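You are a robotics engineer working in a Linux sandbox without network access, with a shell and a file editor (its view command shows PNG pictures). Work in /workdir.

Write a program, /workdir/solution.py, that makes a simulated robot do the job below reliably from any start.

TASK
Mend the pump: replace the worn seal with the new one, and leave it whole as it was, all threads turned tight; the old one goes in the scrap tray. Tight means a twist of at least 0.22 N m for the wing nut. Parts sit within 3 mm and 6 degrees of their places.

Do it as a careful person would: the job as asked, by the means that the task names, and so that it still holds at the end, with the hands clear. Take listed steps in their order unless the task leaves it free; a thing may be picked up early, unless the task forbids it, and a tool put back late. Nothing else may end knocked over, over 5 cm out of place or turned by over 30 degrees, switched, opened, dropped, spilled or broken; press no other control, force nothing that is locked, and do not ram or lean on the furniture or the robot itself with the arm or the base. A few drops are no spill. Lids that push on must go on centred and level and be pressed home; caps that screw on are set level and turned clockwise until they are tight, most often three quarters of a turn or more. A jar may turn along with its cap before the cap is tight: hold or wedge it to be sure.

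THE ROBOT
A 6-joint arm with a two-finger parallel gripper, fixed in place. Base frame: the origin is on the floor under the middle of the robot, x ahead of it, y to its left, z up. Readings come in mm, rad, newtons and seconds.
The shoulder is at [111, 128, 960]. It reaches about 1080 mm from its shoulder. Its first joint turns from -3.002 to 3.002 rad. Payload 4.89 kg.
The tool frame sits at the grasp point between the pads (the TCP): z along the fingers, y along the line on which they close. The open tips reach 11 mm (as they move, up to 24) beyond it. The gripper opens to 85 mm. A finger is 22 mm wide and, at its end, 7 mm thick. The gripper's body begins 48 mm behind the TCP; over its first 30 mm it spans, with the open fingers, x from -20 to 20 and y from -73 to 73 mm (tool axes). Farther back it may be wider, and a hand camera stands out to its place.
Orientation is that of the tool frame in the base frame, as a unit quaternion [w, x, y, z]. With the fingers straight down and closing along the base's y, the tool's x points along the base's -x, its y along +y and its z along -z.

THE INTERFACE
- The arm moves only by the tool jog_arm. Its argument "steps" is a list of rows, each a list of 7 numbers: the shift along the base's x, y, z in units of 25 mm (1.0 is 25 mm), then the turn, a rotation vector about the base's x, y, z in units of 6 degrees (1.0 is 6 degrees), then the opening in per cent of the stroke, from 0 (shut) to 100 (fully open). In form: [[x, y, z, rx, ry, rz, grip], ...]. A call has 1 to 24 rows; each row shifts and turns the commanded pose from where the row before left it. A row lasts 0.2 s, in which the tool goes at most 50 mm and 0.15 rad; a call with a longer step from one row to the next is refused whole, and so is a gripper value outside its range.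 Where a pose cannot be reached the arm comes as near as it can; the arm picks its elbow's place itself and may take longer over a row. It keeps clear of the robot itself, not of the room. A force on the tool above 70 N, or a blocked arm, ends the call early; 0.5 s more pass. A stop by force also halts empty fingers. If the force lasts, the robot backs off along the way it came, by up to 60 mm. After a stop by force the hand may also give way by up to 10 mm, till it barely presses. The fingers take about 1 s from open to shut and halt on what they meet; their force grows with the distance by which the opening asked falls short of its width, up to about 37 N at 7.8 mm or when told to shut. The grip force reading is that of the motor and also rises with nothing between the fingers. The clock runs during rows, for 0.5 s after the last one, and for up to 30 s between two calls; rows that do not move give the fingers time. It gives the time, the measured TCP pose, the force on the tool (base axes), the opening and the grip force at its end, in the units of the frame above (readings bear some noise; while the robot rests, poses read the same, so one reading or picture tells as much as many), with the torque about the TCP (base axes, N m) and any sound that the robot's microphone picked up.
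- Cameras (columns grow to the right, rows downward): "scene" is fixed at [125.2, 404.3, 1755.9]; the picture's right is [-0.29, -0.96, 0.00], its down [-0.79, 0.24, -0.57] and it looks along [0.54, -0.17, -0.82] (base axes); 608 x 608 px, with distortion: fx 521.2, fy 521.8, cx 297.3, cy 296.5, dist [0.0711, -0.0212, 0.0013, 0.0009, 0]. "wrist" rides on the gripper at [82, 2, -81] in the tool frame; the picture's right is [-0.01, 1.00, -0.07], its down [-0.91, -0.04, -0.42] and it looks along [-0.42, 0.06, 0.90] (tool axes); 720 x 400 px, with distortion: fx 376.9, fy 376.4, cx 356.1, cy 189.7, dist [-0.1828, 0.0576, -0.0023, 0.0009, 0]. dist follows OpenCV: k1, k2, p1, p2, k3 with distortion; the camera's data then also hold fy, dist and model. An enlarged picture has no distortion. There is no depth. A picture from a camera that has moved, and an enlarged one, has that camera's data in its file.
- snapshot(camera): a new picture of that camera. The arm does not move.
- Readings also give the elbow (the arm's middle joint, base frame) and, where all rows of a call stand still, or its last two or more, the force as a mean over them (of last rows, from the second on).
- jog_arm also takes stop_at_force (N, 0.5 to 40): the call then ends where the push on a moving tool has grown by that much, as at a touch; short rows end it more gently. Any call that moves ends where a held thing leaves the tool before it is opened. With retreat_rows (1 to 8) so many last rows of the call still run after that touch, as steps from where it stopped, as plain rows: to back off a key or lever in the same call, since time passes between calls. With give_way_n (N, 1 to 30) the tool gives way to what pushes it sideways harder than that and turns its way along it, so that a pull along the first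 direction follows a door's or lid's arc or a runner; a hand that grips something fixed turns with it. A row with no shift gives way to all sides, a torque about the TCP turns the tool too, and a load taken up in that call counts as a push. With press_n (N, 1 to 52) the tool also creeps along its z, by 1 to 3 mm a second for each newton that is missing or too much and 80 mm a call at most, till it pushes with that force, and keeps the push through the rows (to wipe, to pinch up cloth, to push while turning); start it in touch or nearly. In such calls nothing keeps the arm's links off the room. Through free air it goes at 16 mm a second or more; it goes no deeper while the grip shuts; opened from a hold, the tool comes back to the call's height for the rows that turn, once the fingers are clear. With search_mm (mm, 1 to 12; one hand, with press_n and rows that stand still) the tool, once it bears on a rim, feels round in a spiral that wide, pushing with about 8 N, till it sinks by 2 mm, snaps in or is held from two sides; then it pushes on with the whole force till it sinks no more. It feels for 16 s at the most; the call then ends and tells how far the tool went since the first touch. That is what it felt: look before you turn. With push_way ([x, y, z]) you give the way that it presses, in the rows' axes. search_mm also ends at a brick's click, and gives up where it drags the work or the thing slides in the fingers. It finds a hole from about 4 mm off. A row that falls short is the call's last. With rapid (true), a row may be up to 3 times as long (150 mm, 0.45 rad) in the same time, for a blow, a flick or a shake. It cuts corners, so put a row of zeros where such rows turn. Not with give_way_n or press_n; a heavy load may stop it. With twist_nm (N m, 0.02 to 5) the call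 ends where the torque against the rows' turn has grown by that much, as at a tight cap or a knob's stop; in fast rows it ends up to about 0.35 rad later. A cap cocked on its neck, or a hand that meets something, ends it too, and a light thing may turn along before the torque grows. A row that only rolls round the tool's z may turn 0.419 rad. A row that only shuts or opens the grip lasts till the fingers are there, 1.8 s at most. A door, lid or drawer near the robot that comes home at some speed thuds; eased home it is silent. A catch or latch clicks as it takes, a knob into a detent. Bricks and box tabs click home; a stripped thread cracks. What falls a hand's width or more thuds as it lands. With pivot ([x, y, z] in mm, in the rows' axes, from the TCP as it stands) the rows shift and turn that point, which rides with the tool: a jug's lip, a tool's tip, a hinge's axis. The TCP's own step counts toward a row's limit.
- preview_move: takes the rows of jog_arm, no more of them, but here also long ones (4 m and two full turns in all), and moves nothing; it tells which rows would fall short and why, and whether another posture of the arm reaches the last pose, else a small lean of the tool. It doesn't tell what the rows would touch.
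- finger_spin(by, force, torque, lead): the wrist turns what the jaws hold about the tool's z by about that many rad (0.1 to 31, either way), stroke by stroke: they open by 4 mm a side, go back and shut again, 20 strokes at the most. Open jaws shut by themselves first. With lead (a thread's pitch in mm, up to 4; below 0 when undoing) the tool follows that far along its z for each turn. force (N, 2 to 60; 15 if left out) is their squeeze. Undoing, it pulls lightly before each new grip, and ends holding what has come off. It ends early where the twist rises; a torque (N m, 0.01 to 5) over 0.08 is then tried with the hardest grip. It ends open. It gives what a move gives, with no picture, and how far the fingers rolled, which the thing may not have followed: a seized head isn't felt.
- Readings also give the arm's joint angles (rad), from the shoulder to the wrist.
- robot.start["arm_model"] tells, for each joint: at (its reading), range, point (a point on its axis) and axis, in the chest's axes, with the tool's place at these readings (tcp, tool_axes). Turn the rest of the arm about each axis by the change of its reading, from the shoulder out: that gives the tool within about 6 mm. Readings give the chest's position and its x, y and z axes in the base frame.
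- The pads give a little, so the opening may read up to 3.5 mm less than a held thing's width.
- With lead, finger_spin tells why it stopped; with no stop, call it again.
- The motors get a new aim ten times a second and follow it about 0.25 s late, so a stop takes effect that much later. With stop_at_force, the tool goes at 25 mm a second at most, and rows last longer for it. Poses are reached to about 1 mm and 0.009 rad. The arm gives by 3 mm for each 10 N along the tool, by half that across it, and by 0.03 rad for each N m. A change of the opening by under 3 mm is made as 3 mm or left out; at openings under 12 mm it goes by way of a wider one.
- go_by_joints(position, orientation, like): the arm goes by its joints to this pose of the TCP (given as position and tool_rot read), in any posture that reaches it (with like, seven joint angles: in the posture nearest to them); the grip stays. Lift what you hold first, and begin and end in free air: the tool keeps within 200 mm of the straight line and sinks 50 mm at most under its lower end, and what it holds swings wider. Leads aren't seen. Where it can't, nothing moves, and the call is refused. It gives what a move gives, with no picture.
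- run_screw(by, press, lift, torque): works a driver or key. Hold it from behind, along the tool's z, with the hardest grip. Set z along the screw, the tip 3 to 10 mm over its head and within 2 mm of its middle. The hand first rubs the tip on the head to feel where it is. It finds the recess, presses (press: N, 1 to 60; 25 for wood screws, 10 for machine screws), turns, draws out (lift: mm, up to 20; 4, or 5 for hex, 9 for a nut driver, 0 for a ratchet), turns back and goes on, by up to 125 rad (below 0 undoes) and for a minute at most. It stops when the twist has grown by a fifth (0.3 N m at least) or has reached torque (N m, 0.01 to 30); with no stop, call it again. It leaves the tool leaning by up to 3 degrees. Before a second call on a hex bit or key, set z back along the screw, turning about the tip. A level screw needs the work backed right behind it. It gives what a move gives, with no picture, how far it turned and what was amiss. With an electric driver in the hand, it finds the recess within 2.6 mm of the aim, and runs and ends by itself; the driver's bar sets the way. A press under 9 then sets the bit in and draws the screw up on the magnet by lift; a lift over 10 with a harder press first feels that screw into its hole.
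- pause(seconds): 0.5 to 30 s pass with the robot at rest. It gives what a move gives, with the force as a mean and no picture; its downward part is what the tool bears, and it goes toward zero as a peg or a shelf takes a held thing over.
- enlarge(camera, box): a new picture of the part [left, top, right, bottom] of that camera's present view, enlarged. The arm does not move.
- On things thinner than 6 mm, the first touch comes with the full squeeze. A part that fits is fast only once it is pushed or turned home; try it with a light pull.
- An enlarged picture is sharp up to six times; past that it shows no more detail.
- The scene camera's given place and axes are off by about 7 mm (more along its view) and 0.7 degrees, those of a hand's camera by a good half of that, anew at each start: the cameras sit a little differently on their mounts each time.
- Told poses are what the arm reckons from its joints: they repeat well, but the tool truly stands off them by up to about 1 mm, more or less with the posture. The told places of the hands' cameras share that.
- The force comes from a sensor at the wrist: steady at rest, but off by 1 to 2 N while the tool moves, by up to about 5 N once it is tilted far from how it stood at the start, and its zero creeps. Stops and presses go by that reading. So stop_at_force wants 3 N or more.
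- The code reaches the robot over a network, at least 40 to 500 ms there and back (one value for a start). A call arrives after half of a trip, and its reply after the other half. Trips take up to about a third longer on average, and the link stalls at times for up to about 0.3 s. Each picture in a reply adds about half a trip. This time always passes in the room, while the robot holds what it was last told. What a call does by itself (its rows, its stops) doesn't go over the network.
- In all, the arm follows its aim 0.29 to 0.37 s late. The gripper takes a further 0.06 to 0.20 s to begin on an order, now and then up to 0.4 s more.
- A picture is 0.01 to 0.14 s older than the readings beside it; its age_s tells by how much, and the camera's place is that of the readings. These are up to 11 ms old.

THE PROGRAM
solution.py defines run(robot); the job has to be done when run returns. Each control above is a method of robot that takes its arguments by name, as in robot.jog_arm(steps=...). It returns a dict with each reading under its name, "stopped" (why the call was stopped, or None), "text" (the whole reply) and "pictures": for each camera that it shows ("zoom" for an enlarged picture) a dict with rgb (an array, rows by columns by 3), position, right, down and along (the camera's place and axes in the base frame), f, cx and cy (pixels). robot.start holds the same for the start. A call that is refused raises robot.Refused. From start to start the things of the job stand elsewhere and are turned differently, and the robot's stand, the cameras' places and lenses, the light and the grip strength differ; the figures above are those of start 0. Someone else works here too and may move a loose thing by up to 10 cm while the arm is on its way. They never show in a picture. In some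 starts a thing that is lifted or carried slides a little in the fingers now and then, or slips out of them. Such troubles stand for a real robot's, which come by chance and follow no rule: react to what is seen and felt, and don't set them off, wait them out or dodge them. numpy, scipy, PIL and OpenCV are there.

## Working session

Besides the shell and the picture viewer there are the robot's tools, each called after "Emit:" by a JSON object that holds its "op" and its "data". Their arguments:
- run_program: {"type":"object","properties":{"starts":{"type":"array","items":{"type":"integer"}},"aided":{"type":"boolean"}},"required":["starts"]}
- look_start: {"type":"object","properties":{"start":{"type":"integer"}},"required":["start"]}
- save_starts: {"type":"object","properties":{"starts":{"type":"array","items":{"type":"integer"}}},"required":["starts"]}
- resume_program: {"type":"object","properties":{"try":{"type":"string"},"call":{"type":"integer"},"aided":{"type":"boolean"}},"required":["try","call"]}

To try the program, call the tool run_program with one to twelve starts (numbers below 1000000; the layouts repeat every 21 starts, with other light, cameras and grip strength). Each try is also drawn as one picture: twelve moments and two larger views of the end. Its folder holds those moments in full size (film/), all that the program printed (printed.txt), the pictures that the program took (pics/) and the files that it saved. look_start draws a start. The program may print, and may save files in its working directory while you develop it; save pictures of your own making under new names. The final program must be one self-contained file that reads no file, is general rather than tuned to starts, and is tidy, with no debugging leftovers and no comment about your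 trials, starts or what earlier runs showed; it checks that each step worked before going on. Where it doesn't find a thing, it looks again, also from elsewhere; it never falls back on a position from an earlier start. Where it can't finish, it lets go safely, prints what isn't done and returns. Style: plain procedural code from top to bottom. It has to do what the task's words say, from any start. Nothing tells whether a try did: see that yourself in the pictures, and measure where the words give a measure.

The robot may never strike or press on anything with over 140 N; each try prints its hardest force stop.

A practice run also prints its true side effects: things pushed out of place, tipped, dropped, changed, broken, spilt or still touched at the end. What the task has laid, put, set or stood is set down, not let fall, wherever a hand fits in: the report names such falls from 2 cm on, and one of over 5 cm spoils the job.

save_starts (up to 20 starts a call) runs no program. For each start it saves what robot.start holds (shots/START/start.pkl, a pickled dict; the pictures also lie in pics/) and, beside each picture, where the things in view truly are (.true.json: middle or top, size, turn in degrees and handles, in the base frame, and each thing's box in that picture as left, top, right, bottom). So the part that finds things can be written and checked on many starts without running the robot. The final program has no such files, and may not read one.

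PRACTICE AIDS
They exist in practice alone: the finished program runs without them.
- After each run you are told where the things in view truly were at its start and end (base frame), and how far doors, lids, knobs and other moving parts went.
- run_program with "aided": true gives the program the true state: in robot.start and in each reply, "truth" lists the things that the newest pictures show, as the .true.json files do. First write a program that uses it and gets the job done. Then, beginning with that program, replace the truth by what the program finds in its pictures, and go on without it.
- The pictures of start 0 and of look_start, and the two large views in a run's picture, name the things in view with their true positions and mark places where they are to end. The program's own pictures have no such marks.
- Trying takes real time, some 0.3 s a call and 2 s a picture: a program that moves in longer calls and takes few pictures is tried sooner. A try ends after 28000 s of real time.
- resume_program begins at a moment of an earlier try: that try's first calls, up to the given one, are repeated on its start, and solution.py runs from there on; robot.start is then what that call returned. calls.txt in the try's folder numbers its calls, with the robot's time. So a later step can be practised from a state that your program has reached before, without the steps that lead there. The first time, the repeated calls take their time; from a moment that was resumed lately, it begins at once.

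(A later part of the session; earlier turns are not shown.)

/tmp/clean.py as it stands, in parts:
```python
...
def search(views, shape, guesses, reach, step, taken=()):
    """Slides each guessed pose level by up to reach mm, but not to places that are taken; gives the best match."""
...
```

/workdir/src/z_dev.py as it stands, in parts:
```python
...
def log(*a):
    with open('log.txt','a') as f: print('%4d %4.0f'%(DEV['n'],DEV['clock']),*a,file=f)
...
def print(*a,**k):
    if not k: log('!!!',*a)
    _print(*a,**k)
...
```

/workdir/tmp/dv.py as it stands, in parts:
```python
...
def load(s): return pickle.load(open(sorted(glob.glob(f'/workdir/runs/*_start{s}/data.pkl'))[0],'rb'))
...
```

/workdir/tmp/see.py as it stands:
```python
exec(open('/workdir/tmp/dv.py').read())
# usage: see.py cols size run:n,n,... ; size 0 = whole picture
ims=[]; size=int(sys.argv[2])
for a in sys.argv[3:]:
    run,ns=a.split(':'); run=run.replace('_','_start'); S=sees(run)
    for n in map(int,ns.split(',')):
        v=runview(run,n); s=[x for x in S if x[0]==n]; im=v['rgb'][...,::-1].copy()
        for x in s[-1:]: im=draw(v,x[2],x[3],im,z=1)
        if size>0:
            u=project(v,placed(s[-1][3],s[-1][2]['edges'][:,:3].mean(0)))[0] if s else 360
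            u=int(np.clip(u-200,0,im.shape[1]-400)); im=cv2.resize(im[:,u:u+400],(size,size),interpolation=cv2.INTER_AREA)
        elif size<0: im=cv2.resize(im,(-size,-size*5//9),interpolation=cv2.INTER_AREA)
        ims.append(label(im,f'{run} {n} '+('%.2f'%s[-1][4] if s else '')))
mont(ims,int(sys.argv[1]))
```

Emit:
{"op": "run_program", "data": {"starts": [41,42,43,44,45,46,47,48,49,50,51,52], "aided": true}}

```text
start 41: the program ran to its end; ended at 2529 s after 1151 calls; force stops 0; side effects: pp nut0 on the floor; picture: runs/031_start41/film.png
truly, at the start (base frame, mm): pool pump motor middle [731.0, 471.0, 831.0], turned -101.0 degrees; new seal middle [918.0, 149.0, 749.0], turned -49.0 degrees; pump casing middle [723.0, 473.0, 899.0], turned -101.0 degrees; wing nut middle [785.0, 460.0, 922.0], turned -101.0 degrees; wing nut middle [709.0, 527.0, 922.0], turned -101.0 degrees; wing nut middle [689.0, 427.0, 922.0], turned -101.0 degrees; tray top [545.0, 613.0, 744.0], turned -40.0 degrees
truly, at the end (base frame, mm): pool pump motor middle [731.0, 471.0, 831.0], turned -101.0 degrees; pump casing middle [724.0, 472.0, 899.0], turned -101.0 degrees; wing nut middle [701.0, -410.0, 7.0], turned 112.0 degrees; wing nut middle [709.0, 527.0, 922.0], turned -167.0 degrees; wing nut middle [689.0, 427.0, 922.0], turned 131.0 degrees; worn seal middle [545.0, 613.0, 751.0], turned -44.0 degrees; tray top [545.0, 613.0, 744.0], turned -40.0 degrees; bearing box middle [188.0, 668.0, 761.0], turned -96.0 degrees
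While trying to take off the impeller: the impeller slipped out of the fingers.
While trying to fit and tighten the first wing nut: the first wing nut is not where it was.
While trying to fit and tighten the first wing nut: the first wing nut slipped out of the fingers.
While trying to fit and tighten the first wing nut: the first wing nut was not found.
While trying to fit and tighten the first wing nut: the first wing nut was not found.
While trying to fit and tighten the first wing nut: the first wing nut was not found.
While trying to fit and tighten the first wing nut: the first wing nut was not found.
While trying to fit and tighten the first wing nut: the first wing nut was not found.
While trying to fit and tighten the first wing nut: the first wing nut was not found.
While trying to fit and tighten the first wing nut: the first wing nut was not found.
While trying to fit and tighten the first wing nut: the first wing nut was not found.
Not done: fit and tighten the first wing nut; make sure that the worn seal is still in the scrap tray.

start 42: the program ran to its end; ended at 1184 s after 622 calls; force stops 0; side effects: none; picture: runs/031_start42/film.png
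truly, at the start (base frame, mm): pool pump motor middle [609.0, 415.0, 838.0], turned -69.0 degrees; new seal middle [874.0, 371.0, 752.0], turned 120.0 degrees; pump casing middle [600.0, 412.0, 910.0], turned -69.0 degrees; wing nut middle [664.0, 436.0, 935.0], turned -69.0 degrees; wing nut middle [557.0, 454.0, 936.0], turned 61.0 degrees; wing nut middle [595.0, 352.0, 935.0], turned -69.0 degrees; tray top [722.0, 578.0, 746.0], turned -50.0 degrees
truly, at the end (base frame, mm): pool pump motor middle [609.0, 415.0, 838.0], turned -70.0 degrees; pump casing middle [600.0, 411.0, 910.0], turned -70.0 degrees; wing nut middle [664.0, 436.0, 935.0], turned 41.0 degrees; wing nut middle [557.0, 454.0, 935.0], turned -106.0 degrees; wing nut middle [595.0, 352.0, 935.0], turned 16.0 degrees; worn seal middle [722.0, 578.0, 753.0], turned -75.0 degrees; tray top [722.0, 578.0, 746.0], turned -50.0 degrees; scrap tray middle [722.0, 578.0, 754.0], turned -50.0 degrees; pump leaflet middle [968.0, 676.0, 875.0], turned -29.0 degrees; seal card middle [863.0, 353.0, 743.0], turned -5.0 degrees
truly, parts that move: white mailer right inner wall turns from 90 (shut) to 0 (open) degrees: 0 at the start, 0 to 0 on the way, 0 at the end; white mailer right wall top turns from 90 (shut) to 0 (open) degrees: 0 at the start, 0 to 0 on the way, 0 at the end; white mailer right outer wall turns from 90 (shut) to 0 (open) degrees: 0 at the start, 0 to 0 on the way, 0 at the end; white mailer right front ear turns from 90 (shut) to 0 (open) degrees: -0 at the start, -0 to -0 on the way, -0 at the end; white mailer right back ear turns from 90 (shut) to 0 (open) degrees: 0 at the start, 0 to 0 on the way, 0 at the end
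While trying to fit and tighten the second wing nut: the second wing nut slipped out of the fingers.
The pump is mended.

start 43: the program ran to its end; ended at 1084 s after 602 calls; force stops 0; side effects: none; picture: runs/031_start43/film.png
truly, at the start (base frame, mm): pool pump motor middle [805.0, 371.0, 835.0], turned -69.0 degrees; new seal middle [889.0, 147.0, 755.0], turned -42.0 degrees; pump casing middle [796.0, 368.0, 903.0], turned -69.0 degrees; wing nut middle [856.0, 391.0, 928.0], turned 122.0 degrees; wing nut middle [756.0, 407.0, 926.0], turned -69.0 degrees; wing nut middle [792.0, 312.0, 928.0], turned 73.0 degrees; tray top [621.0, 509.0, 749.0], turned -52.0 degrees
truly, at the end (base frame, mm): pool pump motor middle [805.0, 371.0, 835.0], turned -69.0 degrees; pump casing middle [797.0, 368.0, 903.0], turned -69.0 degrees; wing nut middle [856.0, 391.0, 926.0], turned -33.0 degrees; wing nut middle [756.0, 407.0, 926.0], turned 156.0 degrees; wing nut middle [793.0, 312.0, 926.0], turned -53.0 degrees; worn seal middle [621.0, 509.0, 756.0], turned -60.0 degrees; tray top [621.0, 509.0, 749.0], turned -52.0 degrees; scrap tray middle [621.0, 509.0, 757.0], turned -52.0 degrees; carbon brush box middle [396.0, 758.0, 774.0], turned 65.0 degrees
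truly, parts that move: white mailer right inner wall turns from 90 (shut) to 0 (open) degrees: 0 at the start, 0 to 0 on the way, 0 at the end; white mailer right lid wing turns from 90 (shut) to 0 (open) degrees: 0 at the start, 0 to 0 on the way, 0 at the end; white mailer right back ear turns from 90 (shut) to 0 (open) degrees: 0 at the start, 0 to 0 on the way, 0 at the end; white mailer right wall top turns from 90 (shut) to 0 (open) degrees: 0 at the start, 0 to 0 on the way, 0 at the end; white mailer right outer wall turns from 90 (shut) to 0 (open) degrees: 0 at the start, 0 to 0 on the way, 0 at the end
The pump is mended.

start 44: the program ran to its end; ended at 1130 s after 654 calls; force stops 0; side effects: none; picture: runs/031_start44/film.png
truly, at the start (base frame, mm): pool pump motor middle [865.0, 303.0, 830.0], turned -34.0 degrees; new seal middle [888.0, 85.0, 752.0], turned 147.0 degrees; pump casing middle [860.0, 296.0, 895.0], turned -34.0 degrees; wing nut middle [895.0, 347.0, 917.0], turned 120.0 degrees; wing nut middle [807.0, 304.0, 918.0], turned -131.0 degrees; wing nut middle [888.0, 250.0, 918.0], turned -58.0 degrees; tray top [652.0, 215.0, 747.0], turned -155.0 degrees
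truly, at the end (base frame, mm): pool pump motor middle [865.0, 303.0, 830.0], turned -34.0 degrees; pump casing middle [860.0, 295.0, 895.0], turned -33.0 degrees; wing nut middle [894.0, 347.0, 917.0], turned -91.0 degrees; wing nut middle [807.0, 303.0, 917.0], turned 70.0 degrees; wing nut middle [888.0, 249.0, 917.0], turned 13.0 degrees; worn seal middle [653.0, 215.0, 754.0], turned -75.0 degrees; tray top [652.0, 215.0, 747.0], turned -155.0 degrees; scrap tray middle [652.0, 215.0, 755.0], turned -155.0 degrees; seal card middle [899.0, 101.0, 744.0], turned -58.0 degrees
The pump is mended.

start 45: the program ran to its end; ended at 1094 s after 602 calls; force stops 0; side effects: none; picture: runs/031_start45/film.png
truly, at the start (base frame, mm): pool pump motor middle [845.0, -21.0, 823.0], turned -45.0 degrees; new seal middle [1038.0, -3.0, 741.0], turned 116.0 degrees; pump casing middle [838.0, -27.0, 893.0], turned -45.0 degrees; wing nut middle [885.0, 19.0, 916.0], turned -45.0 degrees; wing nut middle [784.0, -8.0, 916.0], turned -45.0 degrees; wing nut middle [858.0, -81.0, 916.0], turned -45.0 degrees; tray top [771.0, 205.0, 735.0], turned 0.0 degrees
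truly, at the end (base frame, mm): pool pump motor middle [845.0, -21.0, 823.0], turned -45.0 degrees; pump casing middle [839.0, -27.0, 893.0], turned -45.0 degrees; wing nut middle [885.0, 19.0, 916.0], turned 149.0 degrees; wing nut middle [784.0, -8.0, 916.0], turned 152.0 degrees; wing nut middle [858.0, -81.0, 916.0], turned 115.0 degrees; worn seal middle [771.0, 204.0, 742.0], turned -90.0 degrees; tray top [771.0, 205.0, 735.0], turned 0.0 degrees; scrap tray middle [771.0, 205.0, 743.0], turned 0.0 degrees; pump leaflet middle [1135.0, 199.0, 863.0], turned -55.0 degrees; seal card middle [1026.0, 0.0, 732.0], turned -49.0 degrees
truly, parts that move: white mailer right inner wall turns from 90 (shut) to 0 (open) degrees: 0 at the start, 0 to 0 on the way, 0 at the end; white mailer right wall top turns from 90 (shut) to 0 (open) degrees: 0 at the start, 0 to 0 on the way, 0 at the end
The pump is mended.

start 46: the program ran to its end; ended at 1385 s after 697 calls; force stops 0; side effects: none; picture: runs/031_start46/film.png
truly, at the start (base frame, mm): pool pump motor middle [805.0, 427.0, 824.0], turned -72.0 degrees; new seal middle [1007.0, 195.0, 750.0], turned -42.0 degrees; pump casing middle [797.0, 424.0, 886.0], turned -72.0 degrees; wing nut middle [852.0, 442.0, 907.0], turned -72.0 degrees; wing nut middle [762.0, 462.0, 908.0], turned -35.0 degrees; wing nut middle [790.0, 373.0, 908.0], turned -41.0 degrees; tray top [658.0, 577.0, 746.0], turned -44.0 degrees
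truly, at the end (base frame, mm): pool pump motor middle [804.0, 427.0, 824.0], turned -73.0 degrees; pump casing middle [797.0, 425.0, 886.0], turned -73.0 degrees; wing nut middle [853.0, 441.0, 907.0], turned 117.0 degrees; wing nut middle [762.0, 462.0, 907.0], turned 104.0 degrees; wing nut middle [789.0, 374.0, 907.0], turned 75.0 degrees; worn seal middle [658.0, 576.0, 752.0], turned -60.0 degrees; tray top [658.0, 577.0, 746.0], turned -44.0 degrees; scrap tray middle [658.0, 577.0, 754.0], turned -44.0 degrees
While trying to fit the new seal: the new seal is not where it was.
While trying to fit the new seal: the new seal sits askew in the fingers.
The pump is mended.

start 47: the program ran to its end; ended at 1091 s after 664 calls; force stops 0; side effects: none; picture: runs/031_start47/film.png
truly, at the start (base frame, mm): pool pump motor middle [880.0, 236.0, 834.0], turned -68.0 degrees; new seal middle [935.0, 88.0, 750.0], turned 178.0 degrees; pump casing middle [871.0, 233.0, 904.0], turned -68.0 degrees; wing nut middle [932.0, 258.0, 929.0], turned 68.0 degrees; wing nut middle [829.0, 272.0, 927.0], turned -68.0 degrees; wing nut middle [868.0, 175.0, 928.0], turned -164.0 degrees; tray top [714.0, 510.0, 745.0], turned -62.0 degrees
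truly, at the end (base frame, mm): pool pump motor middle [880.0, 236.0, 834.0], turned -68.0 degrees; pump casing middle [872.0, 233.0, 903.0], turned -68.0 degrees; wing nut middle [932.0, 257.0, 927.0], turned 177.0 degrees; wing nut middle [829.0, 272.0, 928.0], turned -2.0 degrees; wing nut middle [868.0, 175.0, 927.0], turned -76.0 degrees; worn seal middle [715.0, 510.0, 752.0], turned -60.0 degrees; tray top [714.0, 510.0, 745.0], turned -62.0 degrees; scrap tray middle [714.0, 510.0, 753.0], turned -62.0 degrees; carbon brush box middle [562.0, 788.0, 750.0], turned 9.0 degrees; bearing box middle [411.0, 659.0, 750.0], turned -11.0 degrees
While trying to fit and tighten the first wing nut: the first wing nut sits askew in the fingers.
The pump is mended.

start 48: the program ran to its end; ended at 1061 s after 650 calls; force stops 0; side effects: none; picture: runs/031_start48/film.png
truly, at the start (base frame, mm): pool pump motor middle [797.0, 199.0, 825.0], turned -69.0 degrees; new seal middle [968.0, -122.0, 750.0], turned 101.0 degrees; pump casing middle [790.0, 196.0, 889.0], turned -69.0 degrees; wing nut middle [846.0, 217.0, 912.0], turned 145.0 degrees; wing nut middle [752.0, 233.0, 911.0], turned -69.0 degrees; wing nut middle [785.0, 144.0, 911.0], turned -69.0 degrees; tray top [709.0, 418.0, 745.0], turned -67.0 degrees
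truly, at the end (base frame, mm): 
While trying to take off the third wing nut: the third wing nut slipped out of the fingers.
The pump is mended.

start 49: the program ran to its end; ended at 1171 s after 632 calls; force stops 0; side effects: none; picture: runs/031_start49/film.png
truly, at the start (base frame, mm): pool pump motor middle [805.0, 197.0, 833.0], turned 3.0 degrees; new seal middle [963.0, 15.0, 754.0], turned -72.0 degrees; pump casing middle [805.0, 188.0, 899.0], turned 3.0 degrees; wing nut middle [802.0, 251.0, 922.0], turned 167.0 degrees; wing nut middle [756.0, 162.0, 923.0], turned 59.0 degrees; wing nut middle [856.0, 167.0, 923.0], turned 18.0 degrees; tray top [676.0, 460.0, 749.0], turned -63.0 degrees
truly, at the end (base frame, mm): pool pump motor middle [805.0, 197.0, 833.0], turned 3.0 degrees; pump casing middle [805.0, 188.0, 899.0], turned 3.0 degrees; wing nut middle [802.0, 251.0, 922.0], turned -96.0 degrees; wing nut middle [757.0, 162.0, 922.0], turned -139.0 degrees; wing nut middle [856.0, 167.0, 922.0], turned 13.0 degrees; worn seal middle [676.0, 461.0, 756.0], turned -60.0 degrees; tray top [676.0, 460.0, 749.0], turned -63.0 degrees; scrap tray middle [676.0, 460.0, 757.0], turned -63.0 degrees; bearing box middle [386.0, 613.0, 753.0], turned -93.0 degrees
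The pump is mended.

start 50: the program ran to its end; ended at 1209 s after 707 calls; force stops 0; side effects: none; picture: runs/031_start50/film.png
truly, at the start (base frame, mm): pool pump motor middle [794.0, -43.0, 839.0], turned -64.0 degrees; new seal middle [991.0, -116.0, 757.0], turned -22.0 degrees; pump casing middle [786.0, -47.0, 907.0], turned -64.0 degrees; wing nut middle [844.0, -19.0, 931.0], turned 56.0 degrees; wing nut middle [742.0, -12.0, 932.0], turned -49.0 degrees; wing nut middle [787.0, -104.0, 930.0], turned -64.0 degrees; tray top [738.0, 337.0, 752.0], turned -61.0 degrees
truly, at the end (base frame, mm): pool pump motor middle [795.0, -43.0, 839.0], turned -64.0 degrees; pump casing middle [787.0, -47.0, 907.0], turned -64.0 degrees; wing nut middle [844.0, -19.0, 930.0], turned -67.0 degrees; wing nut middle [743.0, -12.0, 930.0], turned 132.0 degrees; wing nut middle [788.0, -104.0, 930.0], turned -29.0 degrees; worn seal middle [738.0, 337.0, 759.0], turned -75.0 degrees; tray top [738.0, 337.0, 752.0], turned -61.0 degrees; scrap tray middle [738.0, 337.0, 761.0], turned -61.0 degrees
truly, parts that move: white mailer right inner wall turns from 90 (shut) to 0 (open) degrees: 0 at the start, 0 to 0 on the way, 0 at the end; white mailer right wall top turns from 90 (shut) to 0 (open) degrees: 0 at the start, 0 to 0 on the way, 0 at the end; white mailer right back ear turns from 90 (shut) to 0 (open) degrees: 0 at the start, 0 to 0 on the way, 0 at the end; white mailer right outer wall turns from 90 (shut) to 0 (open) degrees: 0 at the start, 0 to 0 on the way, 0 at the end; white mailer right lid wing turns from 90 (shut) to 0 (open) degrees: 0 at the start, 0 to 0 on the way, 0 at the end; white mailer right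 front ear turns from 90 (shut) to 0 (open) degrees: -0 at the start, -0 to -0 on the way, -0 at the end
The pump is mended.

start 51: the program ran to its end; ended at 1229 s after 646 calls; force stops 0; side effects: none; picture: runs/031_start51/film.png
truly, at the start (base frame, mm): pool pump motor middle [714.0, 405.0, 836.0], turned -89.0 degrees; new seal middle [1000.0, 265.0, 758.0], turned -49.0 degrees; pump casing middle [706.0, 404.0, 901.0], turned -89.0 degrees; wing nut middle [767.0, 406.0, 925.0], turned 84.0 degrees; wing nut middle [682.0, 453.0, 924.0], turned -14.0 degrees; wing nut middle [684.0, 355.0, 925.0], turned 130.0 degrees; tray top [587.0, 604.0, 753.0], turned -30.0 degrees
truly, at the end (base frame, mm): pool pump motor middle [715.0, 405.0, 836.0], turned -89.0 degrees; pump casing middle [707.0, 405.0, 901.0], turned -89.0 degrees; wing nut middle [768.0, 406.0, 923.0], turned 151.0 degrees; wing nut middle [682.0, 453.0, 923.0], turned -178.0 degrees; wing nut middle [685.0, 355.0, 923.0], turned 127.0 degrees; worn seal middle [587.0, 604.0, 760.0], turned -45.0 degrees; tray top [587.0, 604.0, 753.0], turned -30.0 degrees; scrap tray middle [587.0, 604.0, 761.0], turned -30.0 degrees; carbon brush box middle [336.0, 794.0, 758.0], turned -77.0 degrees; bearing box middle [276.0, 676.0, 757.0], turned -50.0 degrees
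The pump is mended.

start 52: the program ran to its end; ended at 1072 s after 664 calls; force stops 0; side effects: none; picture: runs/031_start52/film.png
truly, at the start (base frame, mm): pool pump motor middle [667.0, 576.0, 832.0], turned -23.0 degrees; new seal middle [761.0, 490.0, 755.0], turned -151.0 degrees; pump casing middle [663.0, 568.0, 897.0], turned -23.0 degrees; wing nut middle [687.0, 625.0, 920.0], turned -130.0 degrees; wing nut middle [610.0, 566.0, 919.0], turned -23.0 degrees; wing nut middle [699.0, 529.0, 919.0], turned -152.0 degrees; tray top [428.0, 731.0, 750.0], turned -48.0 degrees
truly, at the end (base frame, mm): pool pump motor middle [667.0, 577.0, 832.0], turned -23.0 degrees; pump casing middle [664.0, 570.0, 897.0], turned -23.0 degrees; wing nut middle [687.0, 625.0, 919.0], turned -112.0 degrees; wing nut middle [610.0, 567.0, 919.0], turned -53.0 degrees; wing nut middle [699.0, 529.0, 919.0], turned 117.0 degrees; worn seal middle [428.0, 731.0, 757.0], turned -30.0 degrees; tray top [428.0, 731.0, 750.0], turned -48.0 degrees; scrap tray middle [428.0, 731.0, 759.0], turned -48.0 degrees; carbon brush box middle [192.0, 937.0, 756.0], turned -33.0 degrees; bearing box middle [80.0, 749.0, 755.0], turned -58.0 degrees
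The pump is mended.
```

```bash
cd /workdir; tmp/D 031_41 0 800 | head -12; n=$(grep -n 'first wing nut slipped' runs/031_start41/log.txt | head -1 | sed -E 's/^[0-9]+: *([0-9]+).*/\1/'); echo $n; tmp/L 031_41 $((n-22)) $((n+8)) 170
```

```text
204  the impeller slipped out of the fingers.
208  found impeller [548.5 456.7 740.3] 0 ([549, 458, 751.0], -85, 0, 740.0)
543  the first is not where it was.
548  found first [639.8 419.2 740.3] 90 ([641, 421, 747.0], -71, 90, 735.0)
552  found first [640.0 419.5 740.3] 90 ([641, 421, 747.0], -71, 90, 735.0)
556  GRIP[633.9 417.1 769.4] ln 17.3 rl 0.0 w 20.9
568  found first [762.0 273.8 740.3] 88 ([763, 276, 747.0], -72, 90, 735.0)
572  found first [762.2 274.1 740.3] 91 ([763, 276, 747.0], -72, 90, 735.0)
576  GRIP[772.1 278.3 763.5] ln 0.1 rl 3.0 w 32.4
579  the first slipped out of the fingers.
647  the first was not found.
719  the first was not found.
579
 557 1087 reaches<rise [633.3 416.2 795.6] ln 17.1 rl 0.00 F [-0.3,-0.2,-0.1] T [0.04,0.0,0.03] w 20.9 
 558 1090 reaches<travel [633.6 416.5 989.9] ln 17.1 rl 0.00 F [-0.7,-0.6,-0.5] T [0.12,-0.07,0.03] w 20.9 
 559 1092 reaches<travel [753.2 270.7 990.3] ln 17.2 rl 0.02 F [-0.4,-0.2,-0.5] T [0.03,-0.04,0.03] w 20.9 
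 560 1094 reaches<travel [753.4 271.1 808.4] ln 17.2 rl 0.02 F [-0.8,-0.7,-0.3] T [0.12,-0.08,0.08] w 20.9 
 561 1094 SEE look_in_hand<look_in_hand NUT [561] [758.83 273.49 779.37] [-0.05 0.16 -20.76] k 0.972 sup 0.49
 561 1094 HOLD first wing nut True [3.09 1.23 29.44] [-17.13 0.34] est [758.83 273.49 779.37] true ([761.0,277.0,790.0],-77.0,79,773.0)
 562 1097 reaches<touches [753.5 271.3 775. ] ln 17.2 rl 0.02 F [-0.9,-0.8,0.4] T [0.12,-0.06,0.08] w 20.9 
 563 1099 reaches<touches [753. 271.2 769.8] ln 17.2 rl 0.02 F [-0.9,-0.5,0.6] T [0.07,-0.08,0.03] w 20.9 STOP8
 564 1101 set_opening<release [752.9 271.2 769.8] ln 17.2 rl 0.02 F [-0.76,-0.3,-0.05] T [0.04,-0.1,0.03] w 33.1 
 565 1102 reaches<rise [752.9 271.2 804.7] ln 17.2 rl 0.02 F [-0.3,0.2,-0.4] T [0.0,-0.03,0.0] w 33.1 
 566 1104 reaches<travel [758. 273.3 1008.9] ln 0.3 rl 0.00 F [-0.2,0.5,-0.5] T [-0.09,-0.01,0.01] w 85.1 
 568 1104 CERT NUT 568 [761.55 273.76 740.38] tilt 0 cert 0.12
 568 1104 CERT NUT 568 [753.28 271.11 747.54] tilt 88 cert 0.59
 568 1104 !!! found first wing nut [762.05 273.82 740.38] 88 ([763.0,276.0,747.0],-72.0,90,735.0)
 569 1113 reaches<travel [771.2 277.9 985.2] ln 0.3 rl 3.00 F [-0.5,1.4,-0.6] T [-0.19,-0.04,0.01] w 48.4 
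 570 1119 reaches<touches [771.5 278. 867.8] ln 0.3 rl 3.00 F [-0.7,0.8,0.2] T [-0.12,-0.08,0.02] w 48.4 
 571 1122 reaches<touches [770.7 278. 803.9] ln 0.3 rl 3.00 F [-0.5,0.6,-0.1] T [-0.1,-0.04,0.03] w 48.4 
 572 1122 CERT NUT 572 [767.99 274.87 740.38] tilt 0 cert 0.07
 572 1122 CERT NUT 572 [753.48 271.35 747.4 ] tilt 91 cert 0.71
 572 1122 !!! found first wing nut [762.22 274.17 740.38] 91 ([763.0,276.0,747.0],-72.0,90,735.0)
 573 1127 reaches<touches [771.7 277.7 769.4] ln 0.0 rl 3.00 F [-0.2,0.3,-0.2] T [-0.05,0.01,0.02] w 48.4 
 574 1130 reaches<touches [772.1 278.2 761.3] ln 0.0 rl 3.00 F [-0.2,1.0,0.3] T [-0.17,0.06,0.03] w 48.4 STOP9
 575 1131 reaches<rise [772.1 278.2 763.3] ln 0.1 rl 3.00 F [-0.4,0.5,-0.2] T [-0.1,-0.03,0.0] w 48.4 
 576 1133 set_opening<rearrange [772.1 278.3 763.5] ln 0.1 rl 3.00 F [-0.48,0.38,-0.06] T [-0.04,-0.03,0.0] w 32.4 
 577 1134 reaches<rise [771.8 278. 793.6] ln 0.1 rl 3.00 F [0.0,0.9,-0.6] T [-0.13,0.03,0.01] w 32.4 
 578 1137 reaches<travel [772.1 278.1 983.4] ln 0.1 rl 3.00 F [-0.9,0.8,-0.8] T [-0.13,-0.09,0.0] w 32.4 
 579 1141 reaches<travel [549.3 410.9 983.8] ln 64.8 rl 1.81 F [1.0,-1.1,-0.7] T [0.16,0.18,0.14] w 0.0 heard: thud stopped in row 14: the held thing left the tool; the c
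 579 1141 !!! While trying to fit and tighten the first wing nut: the first wing nut slipped out of the fingers.
 580 1143 set_opening<clear_hand [549.3 410.9 983.8] ln 64.9 rl 1.81 F [1.25,-0.78,-0.68] T [0.12,0.19,0.19] w 16.7 heard: thud,thud
 581 1145 reaches<travel [549.3 410.7 986. ] ln 64.9 rl 1.81 F [1.6,-0.1,-1.2] T [0.17,0.22,0.23] w 84.8 
 582 1150 reaches<travel [547.1 422.6 1008.3] ln 0.2 rl 0.00 F [-0.2,0.5,-0.4] T [-0.07,0.0,0.02] w 84.8 
 584 1150 CERT NUT 584 [766.31 420.03 740.38] tilt 0 cert 0.05
 584 1150 CERT NUT 584 [784.72 421.03 751.71] tilt 118 cert 0.06
 585 1150 CERT NUT 585 [561.74 545.91 740.38] tilt 0 cert 0.20
 585 1150 CERT NUT 585 [550.51 538.18 747.56] tilt 86 cert 0.21
 586 1150 CERT NUT 586 [486.54 600.24 740.38] tilt 0 cert 0.04
 586 1150 CERT NUT 586 [471.09 619.1 747.57] tilt 86 cert 0.26
 587 1150 CERT NUT 587 [525.85 568.49 740.38] tilt 0 cert 0.17
 587 1150 CERT NUT 587 [527. 570.77 760.37] tilt 180 cert 0.17
```

```bash
cd /workdir && tmp/S 031
```

```text
41: 0.39/-0.1 0.37/-0.0  tries: new=1 spring=1 impeller=2 casing=1 third=2 second=1
42: 0.41/-0.4 0.38/-0.1 0.38/-0.2  tries: new=1 spring=1 impeller=1 casing=1 third=1 second=1 first=1
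43: 0.37/-0.5 0.38/-0.6 0.42/-0.4  tries: new=1 spring=1 impeller=1 casing=1 third=1 second=1 first=1
44: 0.40/-1.4 0.37/-1.4 0.39/-2.7  tries: new=1 spring=1 impeller=1 casing=1 third=1 second=1 first=1
45: 0.38/0.6 0.40/0.0 0.43/0.1  tries: new=1 spring=1 impeller=1 casing=1 third=1 second=1 first=1
46: 0.38/-0.7 0.39/-0.6 0.37/-1.7  tries: new=1 impeller=1 casing=1 third=1 second=2 first=1
47: 0.70/1.2 0.39/1.0 0.36/0.7  tries: new=1 spring=5 impeller=5 casing=1 third=2 second=1 first=3
48: 0.44/-0.3 0.37/-0.3 0.38/-0.3  tries: new=2 spring=1 impeller=2 casing=1 third=1 second=1 first=1
49: 0.38/-1.0 0.49/-0.6 0.37/-0.5  tries: new=1 spring=1 impeller=1 casing=1 third=1 second=1 first=1
50: 0.39/-1.1 0.41/-0.8 0.39/-0.6  tries: new=1 spring=1 impeller=1 casing=1 third=1 second=1 first=1
51: 0.37/-0.9 0.38/-0.6 0.36/-0.8  tries: new=1 spring=1 impeller=1 casing=1 third=2 second=2 first=1
52: 0.42/-0.5 0.39/-0.3 0.47/-0.4  tries: new=2 spring=1 impeller=2 casing=1 third=1 second=1 first=1
```

```bash
cd /workdir && python3 - <<'E'
import pickle,glob,numpy as np
last=None
for f in sorted(glob.glob('runs/031_start41/v/*.pkl'),key=lambda f:int(f.split('/')[-1][:-4])):
    n=int(f.split('/')[-1][:-4])
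    if n>560: break
    t=pickle.load(open(f,'rb'))[5]
    c=[(x['centre'],x.get('yaw'),x.get('tilt')) for x in t if 'wing nut' in x['name'] and 'centre' in x and x['centre'][2]<770 and np.hypot(x['centre'][0]-641,x['centre'][1]-421)<110]
    if c and c!=last: print(n,c); last=c
E
tmp/L 031_41 198 210 170; tmp/L 031_41 540 548 170
```

```text
81 [([596.0, 424.0, 751.0], 0.0, 0)]
128 [([596.0, 424.0, 751.0], 0.0, 0), ([688.0, 336.0, 751.0], 30.0, 0)]
207 [([641.0, 421.0, 747.0], -71.0, 90), ([688.0, 336.0, 751.0], 30.0, 0)]
485 [([641.0, 421.0, 747.0], -71.0, 90)]
 198 442 SEE recognise<grasp IMPELLER [198] [727.96 470.54 888.98] [0. 0. -11.18] k 0.972 sup 0.95
 199 444 reaches<settle [727.7 470.7 923.7] ln 0.1 rl 0.64 F [-0.6,0.9,0.2] T [-0.14,-0.07,0.0] w 38.0 
 200 446 set_opening<grasp [727.9 470.6 923.6] ln 0.1 rl 0.64 F [-0.54,0.7,0.24] T [-0.1,-0.07,0.0] w 22.9 
 201 446 SEE look_in_hand<look_in_hand IMPELLER [201] [728.07 470.16 888.98] [-0.23 -0.23 -11.27] k 0.972 sup 0.95
 201 446 HOLD impeller True [-0.19 -0.41 34.62] [0.15 0.2 ] est [728.07 470.16 888.98] true ([728.0,472.0,900.0],-101.0,0,889.0)
 202 449 reaches<rise [728.3 470.7 953.7] ln 0.2 rl 0.64 F [-0.1,0.9,-2.2] T [-0.15,0.0,0.0] w 22.9 
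 203 450 reaches<travel [728.1 470.7 995.9] ln 0.1 rl 0.64 F [0.2,0.5,-2.0] T [-0.09,0.03,-0.01] w 22.9 
 204 452 reaches<travel [501. 451.7 995.2] ln 0.6 rl 0.05 F [-0.5,0.8,0.0] T [-0.13,-0.03,0.01] w 0.0 heard: thud stopped in row 6: the held thing left the tool; the comm
 204 452 !!! While trying to take off the impeller: the impeller slipped out of the fingers.
 205 454 set_opening<clear_hand [501.3 451.8 995. ] ln 0.6 rl 0.05 F [-0.4,1.07,-0.34] T [-0.18,-0.04,0.01] w 16.7 
 206 456 reaches<travel [502.1 451.4 1008.4] ln 0.2 rl -0.00 F [-0.1,1.1,-0.1] T [-0.17,0.0,0.01] w 85.1 
 208 456 CERT IMPELLER 208 [548.56 456.78 740.38] tilt 0 cert 0.67
 208 456 CERT IMPELLER 208 [548.56 456.78 740.38] tilt 0 cert 0.67
 208 456 !!! found impeller [548.56 456.78 740.38] 0 ([549.0,458.0,751.0],-85.0,0,740.0)
 209 460 reaches<travel [548.6 456. 985.7] ln 0.2 rl 0.46 F [-0.4,0.0,-0.5] T [-0.02,-0.04,0.01] w 45.2 
 210 462 reaches<travel [548.8 456.6 824.5] ln 0.2 rl 0.46 F [0.5,0.1,-0.7] T [-0.04,0.08,0.02] w 45.2 
 540 1047 SEE match_pump<track_pump WHOLE_PUMP [540] [729.17 469.84 740.38] [0. 0. -11.27] k 0.972 sup 0.77
 540 1047 SEE track_pump<check_pump SEAL [540] [729.17 469.84 740.38] [0. 0. -11.68] k 0.972 sup 0.57
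 540 1047 SEE track_pump<check_pump SEAL [540] [729.17 469.84 740.38] [0. 0. -11.27] k 0.972 sup 0.54
 540 1047 === CHECKPOINT 15 call 540 rt 1376 fit and tighten the first wing nut
 541 1050 reaches<travel [598.1 423.3 985.2] ln 0.4 rl 0.49 F [0.2,1.0,-0.3] T [-0.14,0.07,0.02] w 45.5 
 542 1052 reaches<travel [598.4 422.9 815.9] ln 0.1 rl 0.48 F [-0.9,0.3,0.4] T [-0.05,-0.1,0.03] w 45.5 
 543 1052 SEE recognise<pick_up NUT [543] [611.86 429.7 740.38] [0. 0. 202.15] k 0.972 sup 0.06
 543 1052 !!! While trying to fit and tighten the first wing nut: the first wing nut is not where it was.
 544 1055 reaches<rise [598.2 423.1 983.7] ln 0.2 rl 0.48 F [-0.9,0.4,-0.1] T [-0.06,-0.1,0.01] w 45.5 
 545 1057 reaches<travel [598.1 422.9 985.9] ln 0.2 rl 0.48 F [0.0,0.8,-0.7] T [-0.12,0.03,0.0] w 85.1 
 546 1059 reaches<travel [598.2 422.9 1008.6] ln 0.2 rl 0.00 F [-0.5,0.5,-0.3] T [-0.07,-0.05,0.0] w 85.1 
 548 1059 CERT NUT 548 [635.37 418.15 740.38] tilt 0 cert 0.14
 548 1059 CERT NUT 548 [631.09 416.28 747.81] tilt 90 cert 0.57
 548 1059 !!! found first wing nut [639.8 419.2 740.38] 90 ([641.0,421.0,747.0],-71.0,90,735.0)
```

```bash
cd /workdir && grep -E 'SINK|TIGHT|CHECKPOINT|!!!' runs/031_start47/log.txt | sed -E 's/ +/ /g' | cut -c1-120 | sed -n 9,70p; grep -E 'SINK|CHECKPOINT|!!!|ONPUMP' runs/031_start46/log.txt | sed -E 's/ +/ /g' | cut -c1-130 | sed -n 16,40p
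```

```text
 263 477 === CHECKPOINT 9 call 263 rt 666 fit the new seal
 281 498 SINK new seal False 6 [ 0.47 0.18 50.43] entry 47.5
 285 503 SINK new seal True 6 [ 0.52 0.12 43.93] entry 47.5
 286 508 SINK new seal False 21 [ 0.73 0.57 -1.16] entry 47.5
 300 527 === CHECKPOINT 10 call 300 rt 720 fit the spring
 316 547 SINK spring False 6 [ 0.39 -0.16 35.7 ] entry 33.3
 320 552 SINK spring True 6 [-1.05 -0.56 31.7 ] entry 33.3
 325 556 SINK spring True 6 [-0.28 0. 31.48] entry 33.3
 330 561 SINK spring True 6 [ 0.38 0.13 31.67] entry 33.3
 336 567 SINK spring True 6 [-0.31 0.25 30.67] entry 33.3
 343 578 SINK spring True 6 [-0.5 0.55 0.4 ] entry 33.3
 348 582 === CHECKPOINT 11 call 348 rt 782 fit the impeller
 364 599 SINK impeller False 6 [ 0.17 -0.06 22.06] entry 19.0
 366 602 SINK impeller True 6 [-0.9 -0.27 16.86] entry 19.0
 372 608 SINK impeller True 6 [-0.3 -0.31 17.04] entry 19.0
 378 614 SINK impeller True 6 [-0.2 -0.46 16.72] entry 19.0
 384 620 SINK impeller True 6 [-0.39 0.06 16.61] entry 19.0
 389 627 SINK impeller True 6 [-1.11 0.04 0.9 ] entry 19.0
 394 631 === CHECKPOINT 12 call 394 rt 837 fit the casing
 409 651 SINK casing False 6 [ 0.14 -0.47 66.37] entry 63.7
 414 664 SINK casing True 6 [0.48 0.62 0.27] entry 63.7
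 419 668 === CHECKPOINT 13 call 419 rt 874 fit and tighten the third wing nut
 438 691 SINK third wing nut False 4.5 [-0.13 -0.65 11.87] entry 9.0
 442 695 SINK third wing nut True 4.5 [-0.32 -0.3 7.97] entry 9.0
 446 699 SINK third wing nut True 4.5 [ 0.28 -0.24 8.37] entry 9.0
 479 778 TIGHT third wing nut 0.70 est 1.2
 485 786 === CHECKPOINT 14 call 485 rt 1043 fit and tighten the second wing nut
 505 813 SINK second wing nut False 4.5 [-0.03 0.54 12.18] entry 9.0
 507 816 SINK second wing nut True 4.5 [-0.13 -0.16 7.88] entry 9.0
 551 905 TIGHT second wing nut 0.39 est 1.0
 557 912 === CHECKPOINT 15 call 557 rt 1249 fit and tighten the first wing nut
 576 936 SINK first wing nut False 4.5 [-0.48 0.06 12.61] entry 9.0
 580 940 SINK first wing nut True 4.5 [-0.59 0.21 8.18] entry 9.0
 582 941 !!! While trying to fit and tighten the first wing nut: the first wing nut sits askew in the fingers.
 607 980 SINK first wing nut False 4.5 [-0.21 0.5 11.8 ] entry 9.0
 610 983 SINK first wing nut True 4.5 [0.24 0.2 7.99] entry 9.0
 614 987 SINK first wing nut True 4.5 [-0.14 0.33 8.11] entry 9.0
 655 1079 TIGHT first wing nut 0.36 est 0.7
 661 1086 === CHECKPOINT 16 call 661 rt 1517 make sure that the worn seal is still in the scrap tray
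 664 1090 === CHECKPOINT 17 call 664 rt 1520 end
 664 1090 !!! The pump is mended.
 268 569 === CHECKPOINT 9 call 268 rt 729 fit the new seal
 274 580 !!! While trying to fit the new seal: the new seal is not where it was.
 278 586 !!! found new seal [717.91 387.27 742.36] 0 ([718.0, 386.0, 748.0], -28.0, 0, 742.0)
 290 609 !!! While trying to fit the new seal: the new seal sits askew in the fingers.
 317 654 SINK new seal False 6 [ 0.38 -0.79 44.87] entry 42.3
 321 661 SINK new seal True 6 [ 0.08 0.31 39.87] entry 42.3
 322 666 SINK new seal False 21 [0.29 0.13 1.67] entry 42.3
 324 668 ONPUMP new seal True [0. 0. 0.] ([802.0, 426.0, 860.0], -30.0, 0, 854.0)
 334 687 === CHECKPOINT 10 call 334 rt 838 fit the spring
 351 713 SINK spring False 6 [-0.42 -0.25 32.73] entry 29.6
 356 724 SINK spring False 6 [ 0.06 0.26 -0.27] entry 29.6
 358 727 ONPUMP spring True [0. 0. 0.] ([802.0, 426.0, 871.0], -137.0, 0, 865.0)
 361 730 === CHECKPOINT 11 call 361 rt 875 fit the impeller
 378 758 SINK impeller False 6 [-0.08 0.24 19.65] entry 17.0
 380 763 SINK impeller True 6 [ 0.02 -0.06 3.45] entry 17.0
 381 765 SINK impeller False 21 [ 0.22 -0.14 0.25] entry 17.0
 383 768 ONPUMP impeller True [0. 0. 0.] ([802.0, 426.0, 887.0], -72.0, 0, 877.0)
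 386 771 === CHECKPOINT 12 call 386 rt 913 fit the casing
 401 798 SINK casing False 6 [ 0.86 -0.39 60.16] entry 56.8
 406 813 SINK casing True 6 [ 0.33 0.1 -0.34] entry 56.8
 408 815 ONPUMP casing True [0. 0. 0.] ([798.0, 425.0, 886.0], -72.0, 0, 849.0)
 411 819 === CHECKPOINT 13 call 411 rt 955 fit and tighten the third wing nut
 429 850 SINK third wing nut False 4.5 [-0.5 0.18 10.68] entry 8.0
 433 856 SINK third wing nut True 4.5 [-0.13 -0.43 6.89] entry 8.0
 498 989 ONPUMP third wing nut True [-0.12 0.08 -0.26] ([790.0, 373.0, 907.0], 75.0, 0, 898.0)
```

```bash
cd /workdir && tmp/L 031_47 446 483 150 | grep -v SEE; grep -l -i crack runs/*/log.txt; cat runs/02[156]_start*/log.txt runs/031*/log.txt | grep TIGHT | awk '{print $(NF-2), $NF}' | sort -k2 -n | tail -8
```

```text
 446 699 reaches<touches [868.1 175.2 952.1] ln 0.6 rl -3.03 F [-1.1,0.7,0.4] T [-0.13,-0.18,-0.02] w 14.5 STOP4
 446 699 SINK third wing nut True 4.5 [0.28 -0.24 8.37] entry 9.0
 447 704 start_thread<screw_on [867.8 175.4 950.7] ln 0.4 rl 3.01 F [-1.4,0.9,5.5] T [-0.16,-0.13,0.02] w 14.5 
 448 705 comes_off<start_thread [867.9 175.4 950.8] ln 0.4 rl 3.02 F [-1.14,1.06,-4.07] T [-0.24,-0.18,-0.03] w 14.5 
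 449 710 take_new_grip<tighten [867.9 175.5 978.3] ln 0.1 rl -3.02 F [-1.4,0.9,0.4] T [-0.18,-0.19,0.01] w 31.6 
 450 711 reaches<grip_hub [868.8 175.7 950.4] ln 0.1 rl -3.02 F [-1.2,0.3,0.5] T [-0.07,-0.18,0.0] w 31.6 
 451 713 set_opening<grip_hub [868.8 175.5 950.4] ln 0.1 rl -3.02 F [-1.32,0.13,0.56] T [-0.07,-0.17,-0.02] w 13.9 
 452 715 turn_nut<stroke [866.9 175.8 949.6] ln 0.4 rl 0.13 F [-7.2,-0.6,1.0] T [-0.03,0.0,0.03] w 13.6 
 453 717 turn_nut<stroke [868.8 175.6 949.2] ln 0.4 rl 3.01 F [-1.6,2.3,1.2] T [-0.1,-0.22,0.0] w 13.6 
 454 722 take_new_grip<tighten [868.6 175.2 973.6] ln 0.3 rl -3.02 F [-1.4,0.8,0.1] T [-0.12,-0.19,-0.02] w 31.6 
 455 723 reaches<grip_hub [868.6 176.1 949.6] ln 0.3 rl -3.01 F [-1.5,0.7,0.7] T [-0.12,-0.22,0.0] w 31.6 
 456 725 set_opening<grip_hub [868.6 175.7 949. ] ln 0.4 rl -3.02 F [-1.42,-0.25,0.33] T [-0.14,-0.11,0.0] w 13.6 
 457 727 turn_nut<stroke [867.3 175.7 948.3] ln 0.3 rl 0.13 F [-4.8,-0.1,0.2] T [-0.14,-0.12,0.02] w 13.6 
 458 729 turn_nut<stroke [868.4 175.5 947.9] ln 0.3 rl 3.02 F [-0.9,-0.1,0.5] T [-0.08,-0.12,0.03] w 13.6 
 459 734 take_new_grip<tighten [868.5 175.5 972.8] ln 0.3 rl -3.03 F [-1.2,1.1,0.7] T [-0.17,-0.19,-0.02] w 31.6 
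 460 735 reaches<grip_hub [868.3 175.3 948.4] ln 0.2 rl -3.02 F [-0.8,0.6,0.7] T [-0.11,-0.11,0.0] w 31.6 
 461 736 set_opening<grip_hub [868.3 175.3 948.5] ln 0.5 rl -3.02 F [-1.64,0.46,0.53] T [-0.06,-0.2,0.02] w 13.6 
 462 739 turn_nut<stroke [867.4 175.7 948. ] ln 0.2 rl 0.12 F [-5.0,-0.1,0.5] T [-0.09,-0.09,0.03] w 13.6 
 463 741 turn_nut<stroke [868.2 175.5 947.2] ln 0.2 rl 3.02 F [0.0,0.4,3.0] T [-0.11,-0.03,0.04] w 13.6 
 464 746 take_new_grip<tighten [868. 175.8 972.4] ln 0.3 rl -3.03 F [-1.0,0.9,0.3] T [-0.16,-0.16,-0.02] w 31.6 
 465 747 reaches<grip_hub [868. 175.5 947.3] ln 0.2 rl -3.02 F [-0.8,0.3,0.5] T [-0.06,-0.08,-0.01] w 31.6 
 466 748 set_opening<grip_hub [868. 175.7 947.2] ln 0.2 rl -3.02 F [-0.86,0.7,0.63] T [-0.07,-0.14,0.0] w 13.6 
 467 751 turn_nut<stroke [867.9 175.7 946.6] ln 0.1 rl 0.12 F [-4.7,0.2,1.1] T [-0.17,-0.03,0.03] w 13.6 
 468 753 turn_nut<stroke [868.3 175.7 946.1] ln 0.1 rl 3.02 F [-0.6,0.8,3.0] T [-0.16,-0.12,0.03] w 13.6 
 469 758 take_new_grip<tighten [868. 175.4 970.6] ln 0.4 rl -3.02 F [-1.2,0.1,-0.7] T [-0.05,-0.18,0.01] w 31.6 
 470 759 reaches<grip_hub [868.1 175.3 946.5] ln 0.4 rl -3.02 F [-1.2,0.8,0.3] T [-0.14,-0.17,0.0] w 31.6 
 471 760 set_opening<grip_hub [868. 175.5 946.6] ln 0.3 rl -3.02 F [-1.35,1.51,0.52] T [-0.18,-0.19,0.01] w 13.6 
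 472 763 turn_nut<stroke [867.8 175.5 946. ] ln 0.3 rl 0.12 F [-0.3,0.6,1.0] T [-0.06,-0.08,0.05] w 13.6 
 473 765 turn_nut<stroke [868.1 175.5 945.5] ln 0.4 rl 3.02 F [-0.9,0.6,3.4] T [-0.19,-0.19,0.02] w 13.6 
 474 770 take_new_grip<tighten [868.2 175.1 970. ] ln 0.3 rl -3.02 F [-1.0,0.6,-0.2] T [-0.11,-0.13,-0.01] w 31.6 
 475 771 reaches<grip_hub [868.1 175.4 945.4] ln 0.3 rl -3.02 F [-1.1,0.7,0.7] T [-0.12,-0.16,-0.01] w 31.6 
 476 772 set_opening<grip_hub [868. 175.5 945.3] ln 0.4 rl -3.02 F [-1.12,0.87,0.57] T [-0.09,-0.09,0.01] w 13.6 
 477 774 turn_nut<stroke [867.7 175.5 945. ] ln 0.1 rl 0.12 F [-0.9,1.0,2.7] T [-0.12,-0.14,0.02] w 13.6 
 478 776 turn_nut<stroke [867.8 175.4 944.7] ln 0.3 rl 1.46 F [-0.9,0.4,0.4] T [-0.05,-0.19,-0.22] w 14.5 stopped in row 6: the torque grew by the amo
 479 778 turn_nut<tighten [867.8 175.5 944.7] ln 0.3 rl 1.81 F [-0.9,0.0,0.4] T [-0.34,-0.16,0.69] w 13.9 
 479 778 TIGHT third wing nut 0.70 est 1.2
 480 779 set_opening<release [867.8 175.5 944.7] ln 0.4 rl 1.83 F [-1.01,0.35,0.56] T [-0.07,-0.19,-0.01] w 32.0 
 481 779 ONPUMP third wing nut True [-0.02 0. 0.52] ([868.0,175.0,927.0],-76.0,0,917.0)
 482 781 reaches<rise [867.8 175.5 989.5] ln 0.4 rl 1.83 F [-0.7,0.6,0.0] T [-0.09,-0.1,-0.03] w 32.0 
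 483 782 reaches<travel [867.9 175.6 992.7] ln 0.4 rl 1.83 F [-0.5,0.5,-0.2] T [-0.08,-0.09,-0.02] w 70.0 
0.38 0.4
0.38 0.6
0.36 0.7
0.39 1.0
0.40 1.1
0.45 1.1
0.51 1.1
0.70 1.2
```

```bash
cd /workdir && python3 - <<'E'
import glob,re
for f in sorted(glob.glob('runs/0[23]*_start*/log.txt')):
    L=open(f).read().split('\n'); out=[]
    for i,l in enumerate(L):
        if 'set_opening<rearrange' in l:
            w=re.search(r' w (\S+)',l)[1]; ln=re.search(r'ln (\S+)',l)[1]; res='ok'; mx=0
            for m in L[i+1:i+16]:
                k=re.search(r' ln (\S+)',m)
                if k: mx=max(mx,float(k[1]))
                if 'set_opening<release' in m: break
                if '!!!' in m: res='SLIP' if 'slipped' in m else 'err'; break
            out.append('%s/%.0f>%.0f:%s'%(w,float(ln),mx,res))
    if out: print(f[5:-8],' '.join(out))
E
```

```text
022_start12 29.9/0>69:ok 29.9/0>69:ok 29.9/0>69:ok 30.4/0>69:ok 29.9/0>0:ok 29.9/0>0:ok 29.9/0>0:ok 26.0/0>0:ok 30.4/0>69:ok 30.4/0>69:ok 29.9/0>0:ok 30.4/0>0:ok 30.4/0>0:ok 30.4/0>0:ok 25.7/0>0:ok 29.9/0>0:ok 30.4/0>0:ok 29.9/0>0:ok 30.4/0>0:ok 26.0/0>0:ok 30.4/0>69:ok 30.4/0>69:ok 30.4/0>69:ok 30.4/0>69:ok 29.6/0>0:ok 29.6/0>0:ok 29.6/0>0:ok 29.6/0>0:ok 29.6/0>0:ok
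022_start14 31.2/0>69:SLIP 27.3/0>0:ok 31.2/0>69:ok 9.0/46>46:ok 31.2/0>69:ok
022_start15 29.6/0>1:ok 33.9/0>69:ok 34.3/20>20:ok
022_start16 31.9/0>0:ok 32.4/0>69:ok 21.1/0>0:ok 21.1/0>0:ok 21.1/0>0:ok 21.1/0>0:ok 21.1/0>0:ok 21.1/0>0:ok 21.1/0>0:ok 21.1/0>0:ok 21.1/0>0:ok 21.1/0>0:ok 32.4/0>69:ok 32.4/0>69:ok 32.4/0>69:ok 32.4/0>69:ok 32.4/0>69:ok 32.4/0>69:ok 32.4/0>69:ok 32.4/0>69:ok 32.4/0>69:ok 32.4/0>69:ok 32.4/0>69:ok 32.4/0>69:ok 32.4/0>68:ok 32.4/0>69:ok 32.4/0>69:ok 32.4/0>69:ok 32.4/0>69:ok 32.4/0>69:ok 32.4/0>70:ok 32.4/0>69:ok 20.9/0>0:ok 21.1/0>0:ok 31.7/0>69:ok
022_start17 0.0/17>0:err 0.0/20>0:err 0.0/20>0:err 0.0/20>0:err 0.0/20>0:err 0.0/20>0:err 0.0/20>0:err
022_start19 16.7/15>15:ok 30.7/0>68:ok
024_start12 12.4/17>18:ok
024_start13 30.4/0>69:ok 12.9/23>23:ok
024_start15 14.0/20>20:ok 34.3/0>32:ok 33.9/0>69:SLIP 34.3/0>0:ok 33.9/0>69:ok
024_start16 31.7/17>17:ok 12.7/43>43:ok
024_start17 13.5/12>12:ok 13.5/20>20:ok 33.3/0>69:err 26.5/0>69:ok 17.7/0>0:SLIP
024_start18 31.2/0>32:ok 30.8/0>69:ok 12.8/28>29:ok
024_start19 30.4/0>69:ok 30.4/0>69:ok
025_start13 30.4/0>69:ok
026_start26 33.6/0>0:SLIP 20.8/0>0:SLIP 33.6/0>0:ok 33.6/0>0:ok 33.6/0>0:ok
028_start13 0.0/62>0:err 0.0/62>0:err 0.0/64>0:err 0.0/62>0:err 0.0/50>0:err 0.0/61>0:err 0.0/64>0:err 0.0/61>0:err
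028_start16 31.7/0>0:ok 31.7/0>69:ok 31.9/17>17:ok 32.4/20>20:ok 31.7/0>69:ok
028_start17 34.1/0>32:ok 33.3/0>69:ok 33.5/17>17:ok 13.5/34>35:ok 34.1/0>32:ok 33.3/0>69:ok
028_start19 30.7/0>69:ok 3.1/0>45:ok 30.4/0>69:ok 13.3/0>0:ok 30.4/0>0:ok 30.4/0>69:ok 24.5/0>69:ok 24.5/0>69:ok
028_start20 13.1/15>15:ok 32.5/0>69:ok 14.1/0>0:ok 33.2/0>31:ok 32.5/0>69:ok 13.7/0>1:ok 25.3/0>69:ok
028_start26 33.6/0>69:ok 20.8/18>18:ok 33.6/0>69:SLIP 33.6/0>69:ok 33.6/0>69:ok 14.4/0>0:ok 33.6/0>0:ok 33.9/0>32:ok 33.6/0>69:ok 26.4/0>69:ok
030_start2 23.2/0>0:ok 23.2/0>69:ok
030_start4 22.4/3>3:ok
031_start41 20.9/17>17:ok 32.4/0>65:SLIP
```

```bash
cd /workdir && python3 tmp/see.py 3 400 031_41:552,561,572
```

```text
(no output)
```

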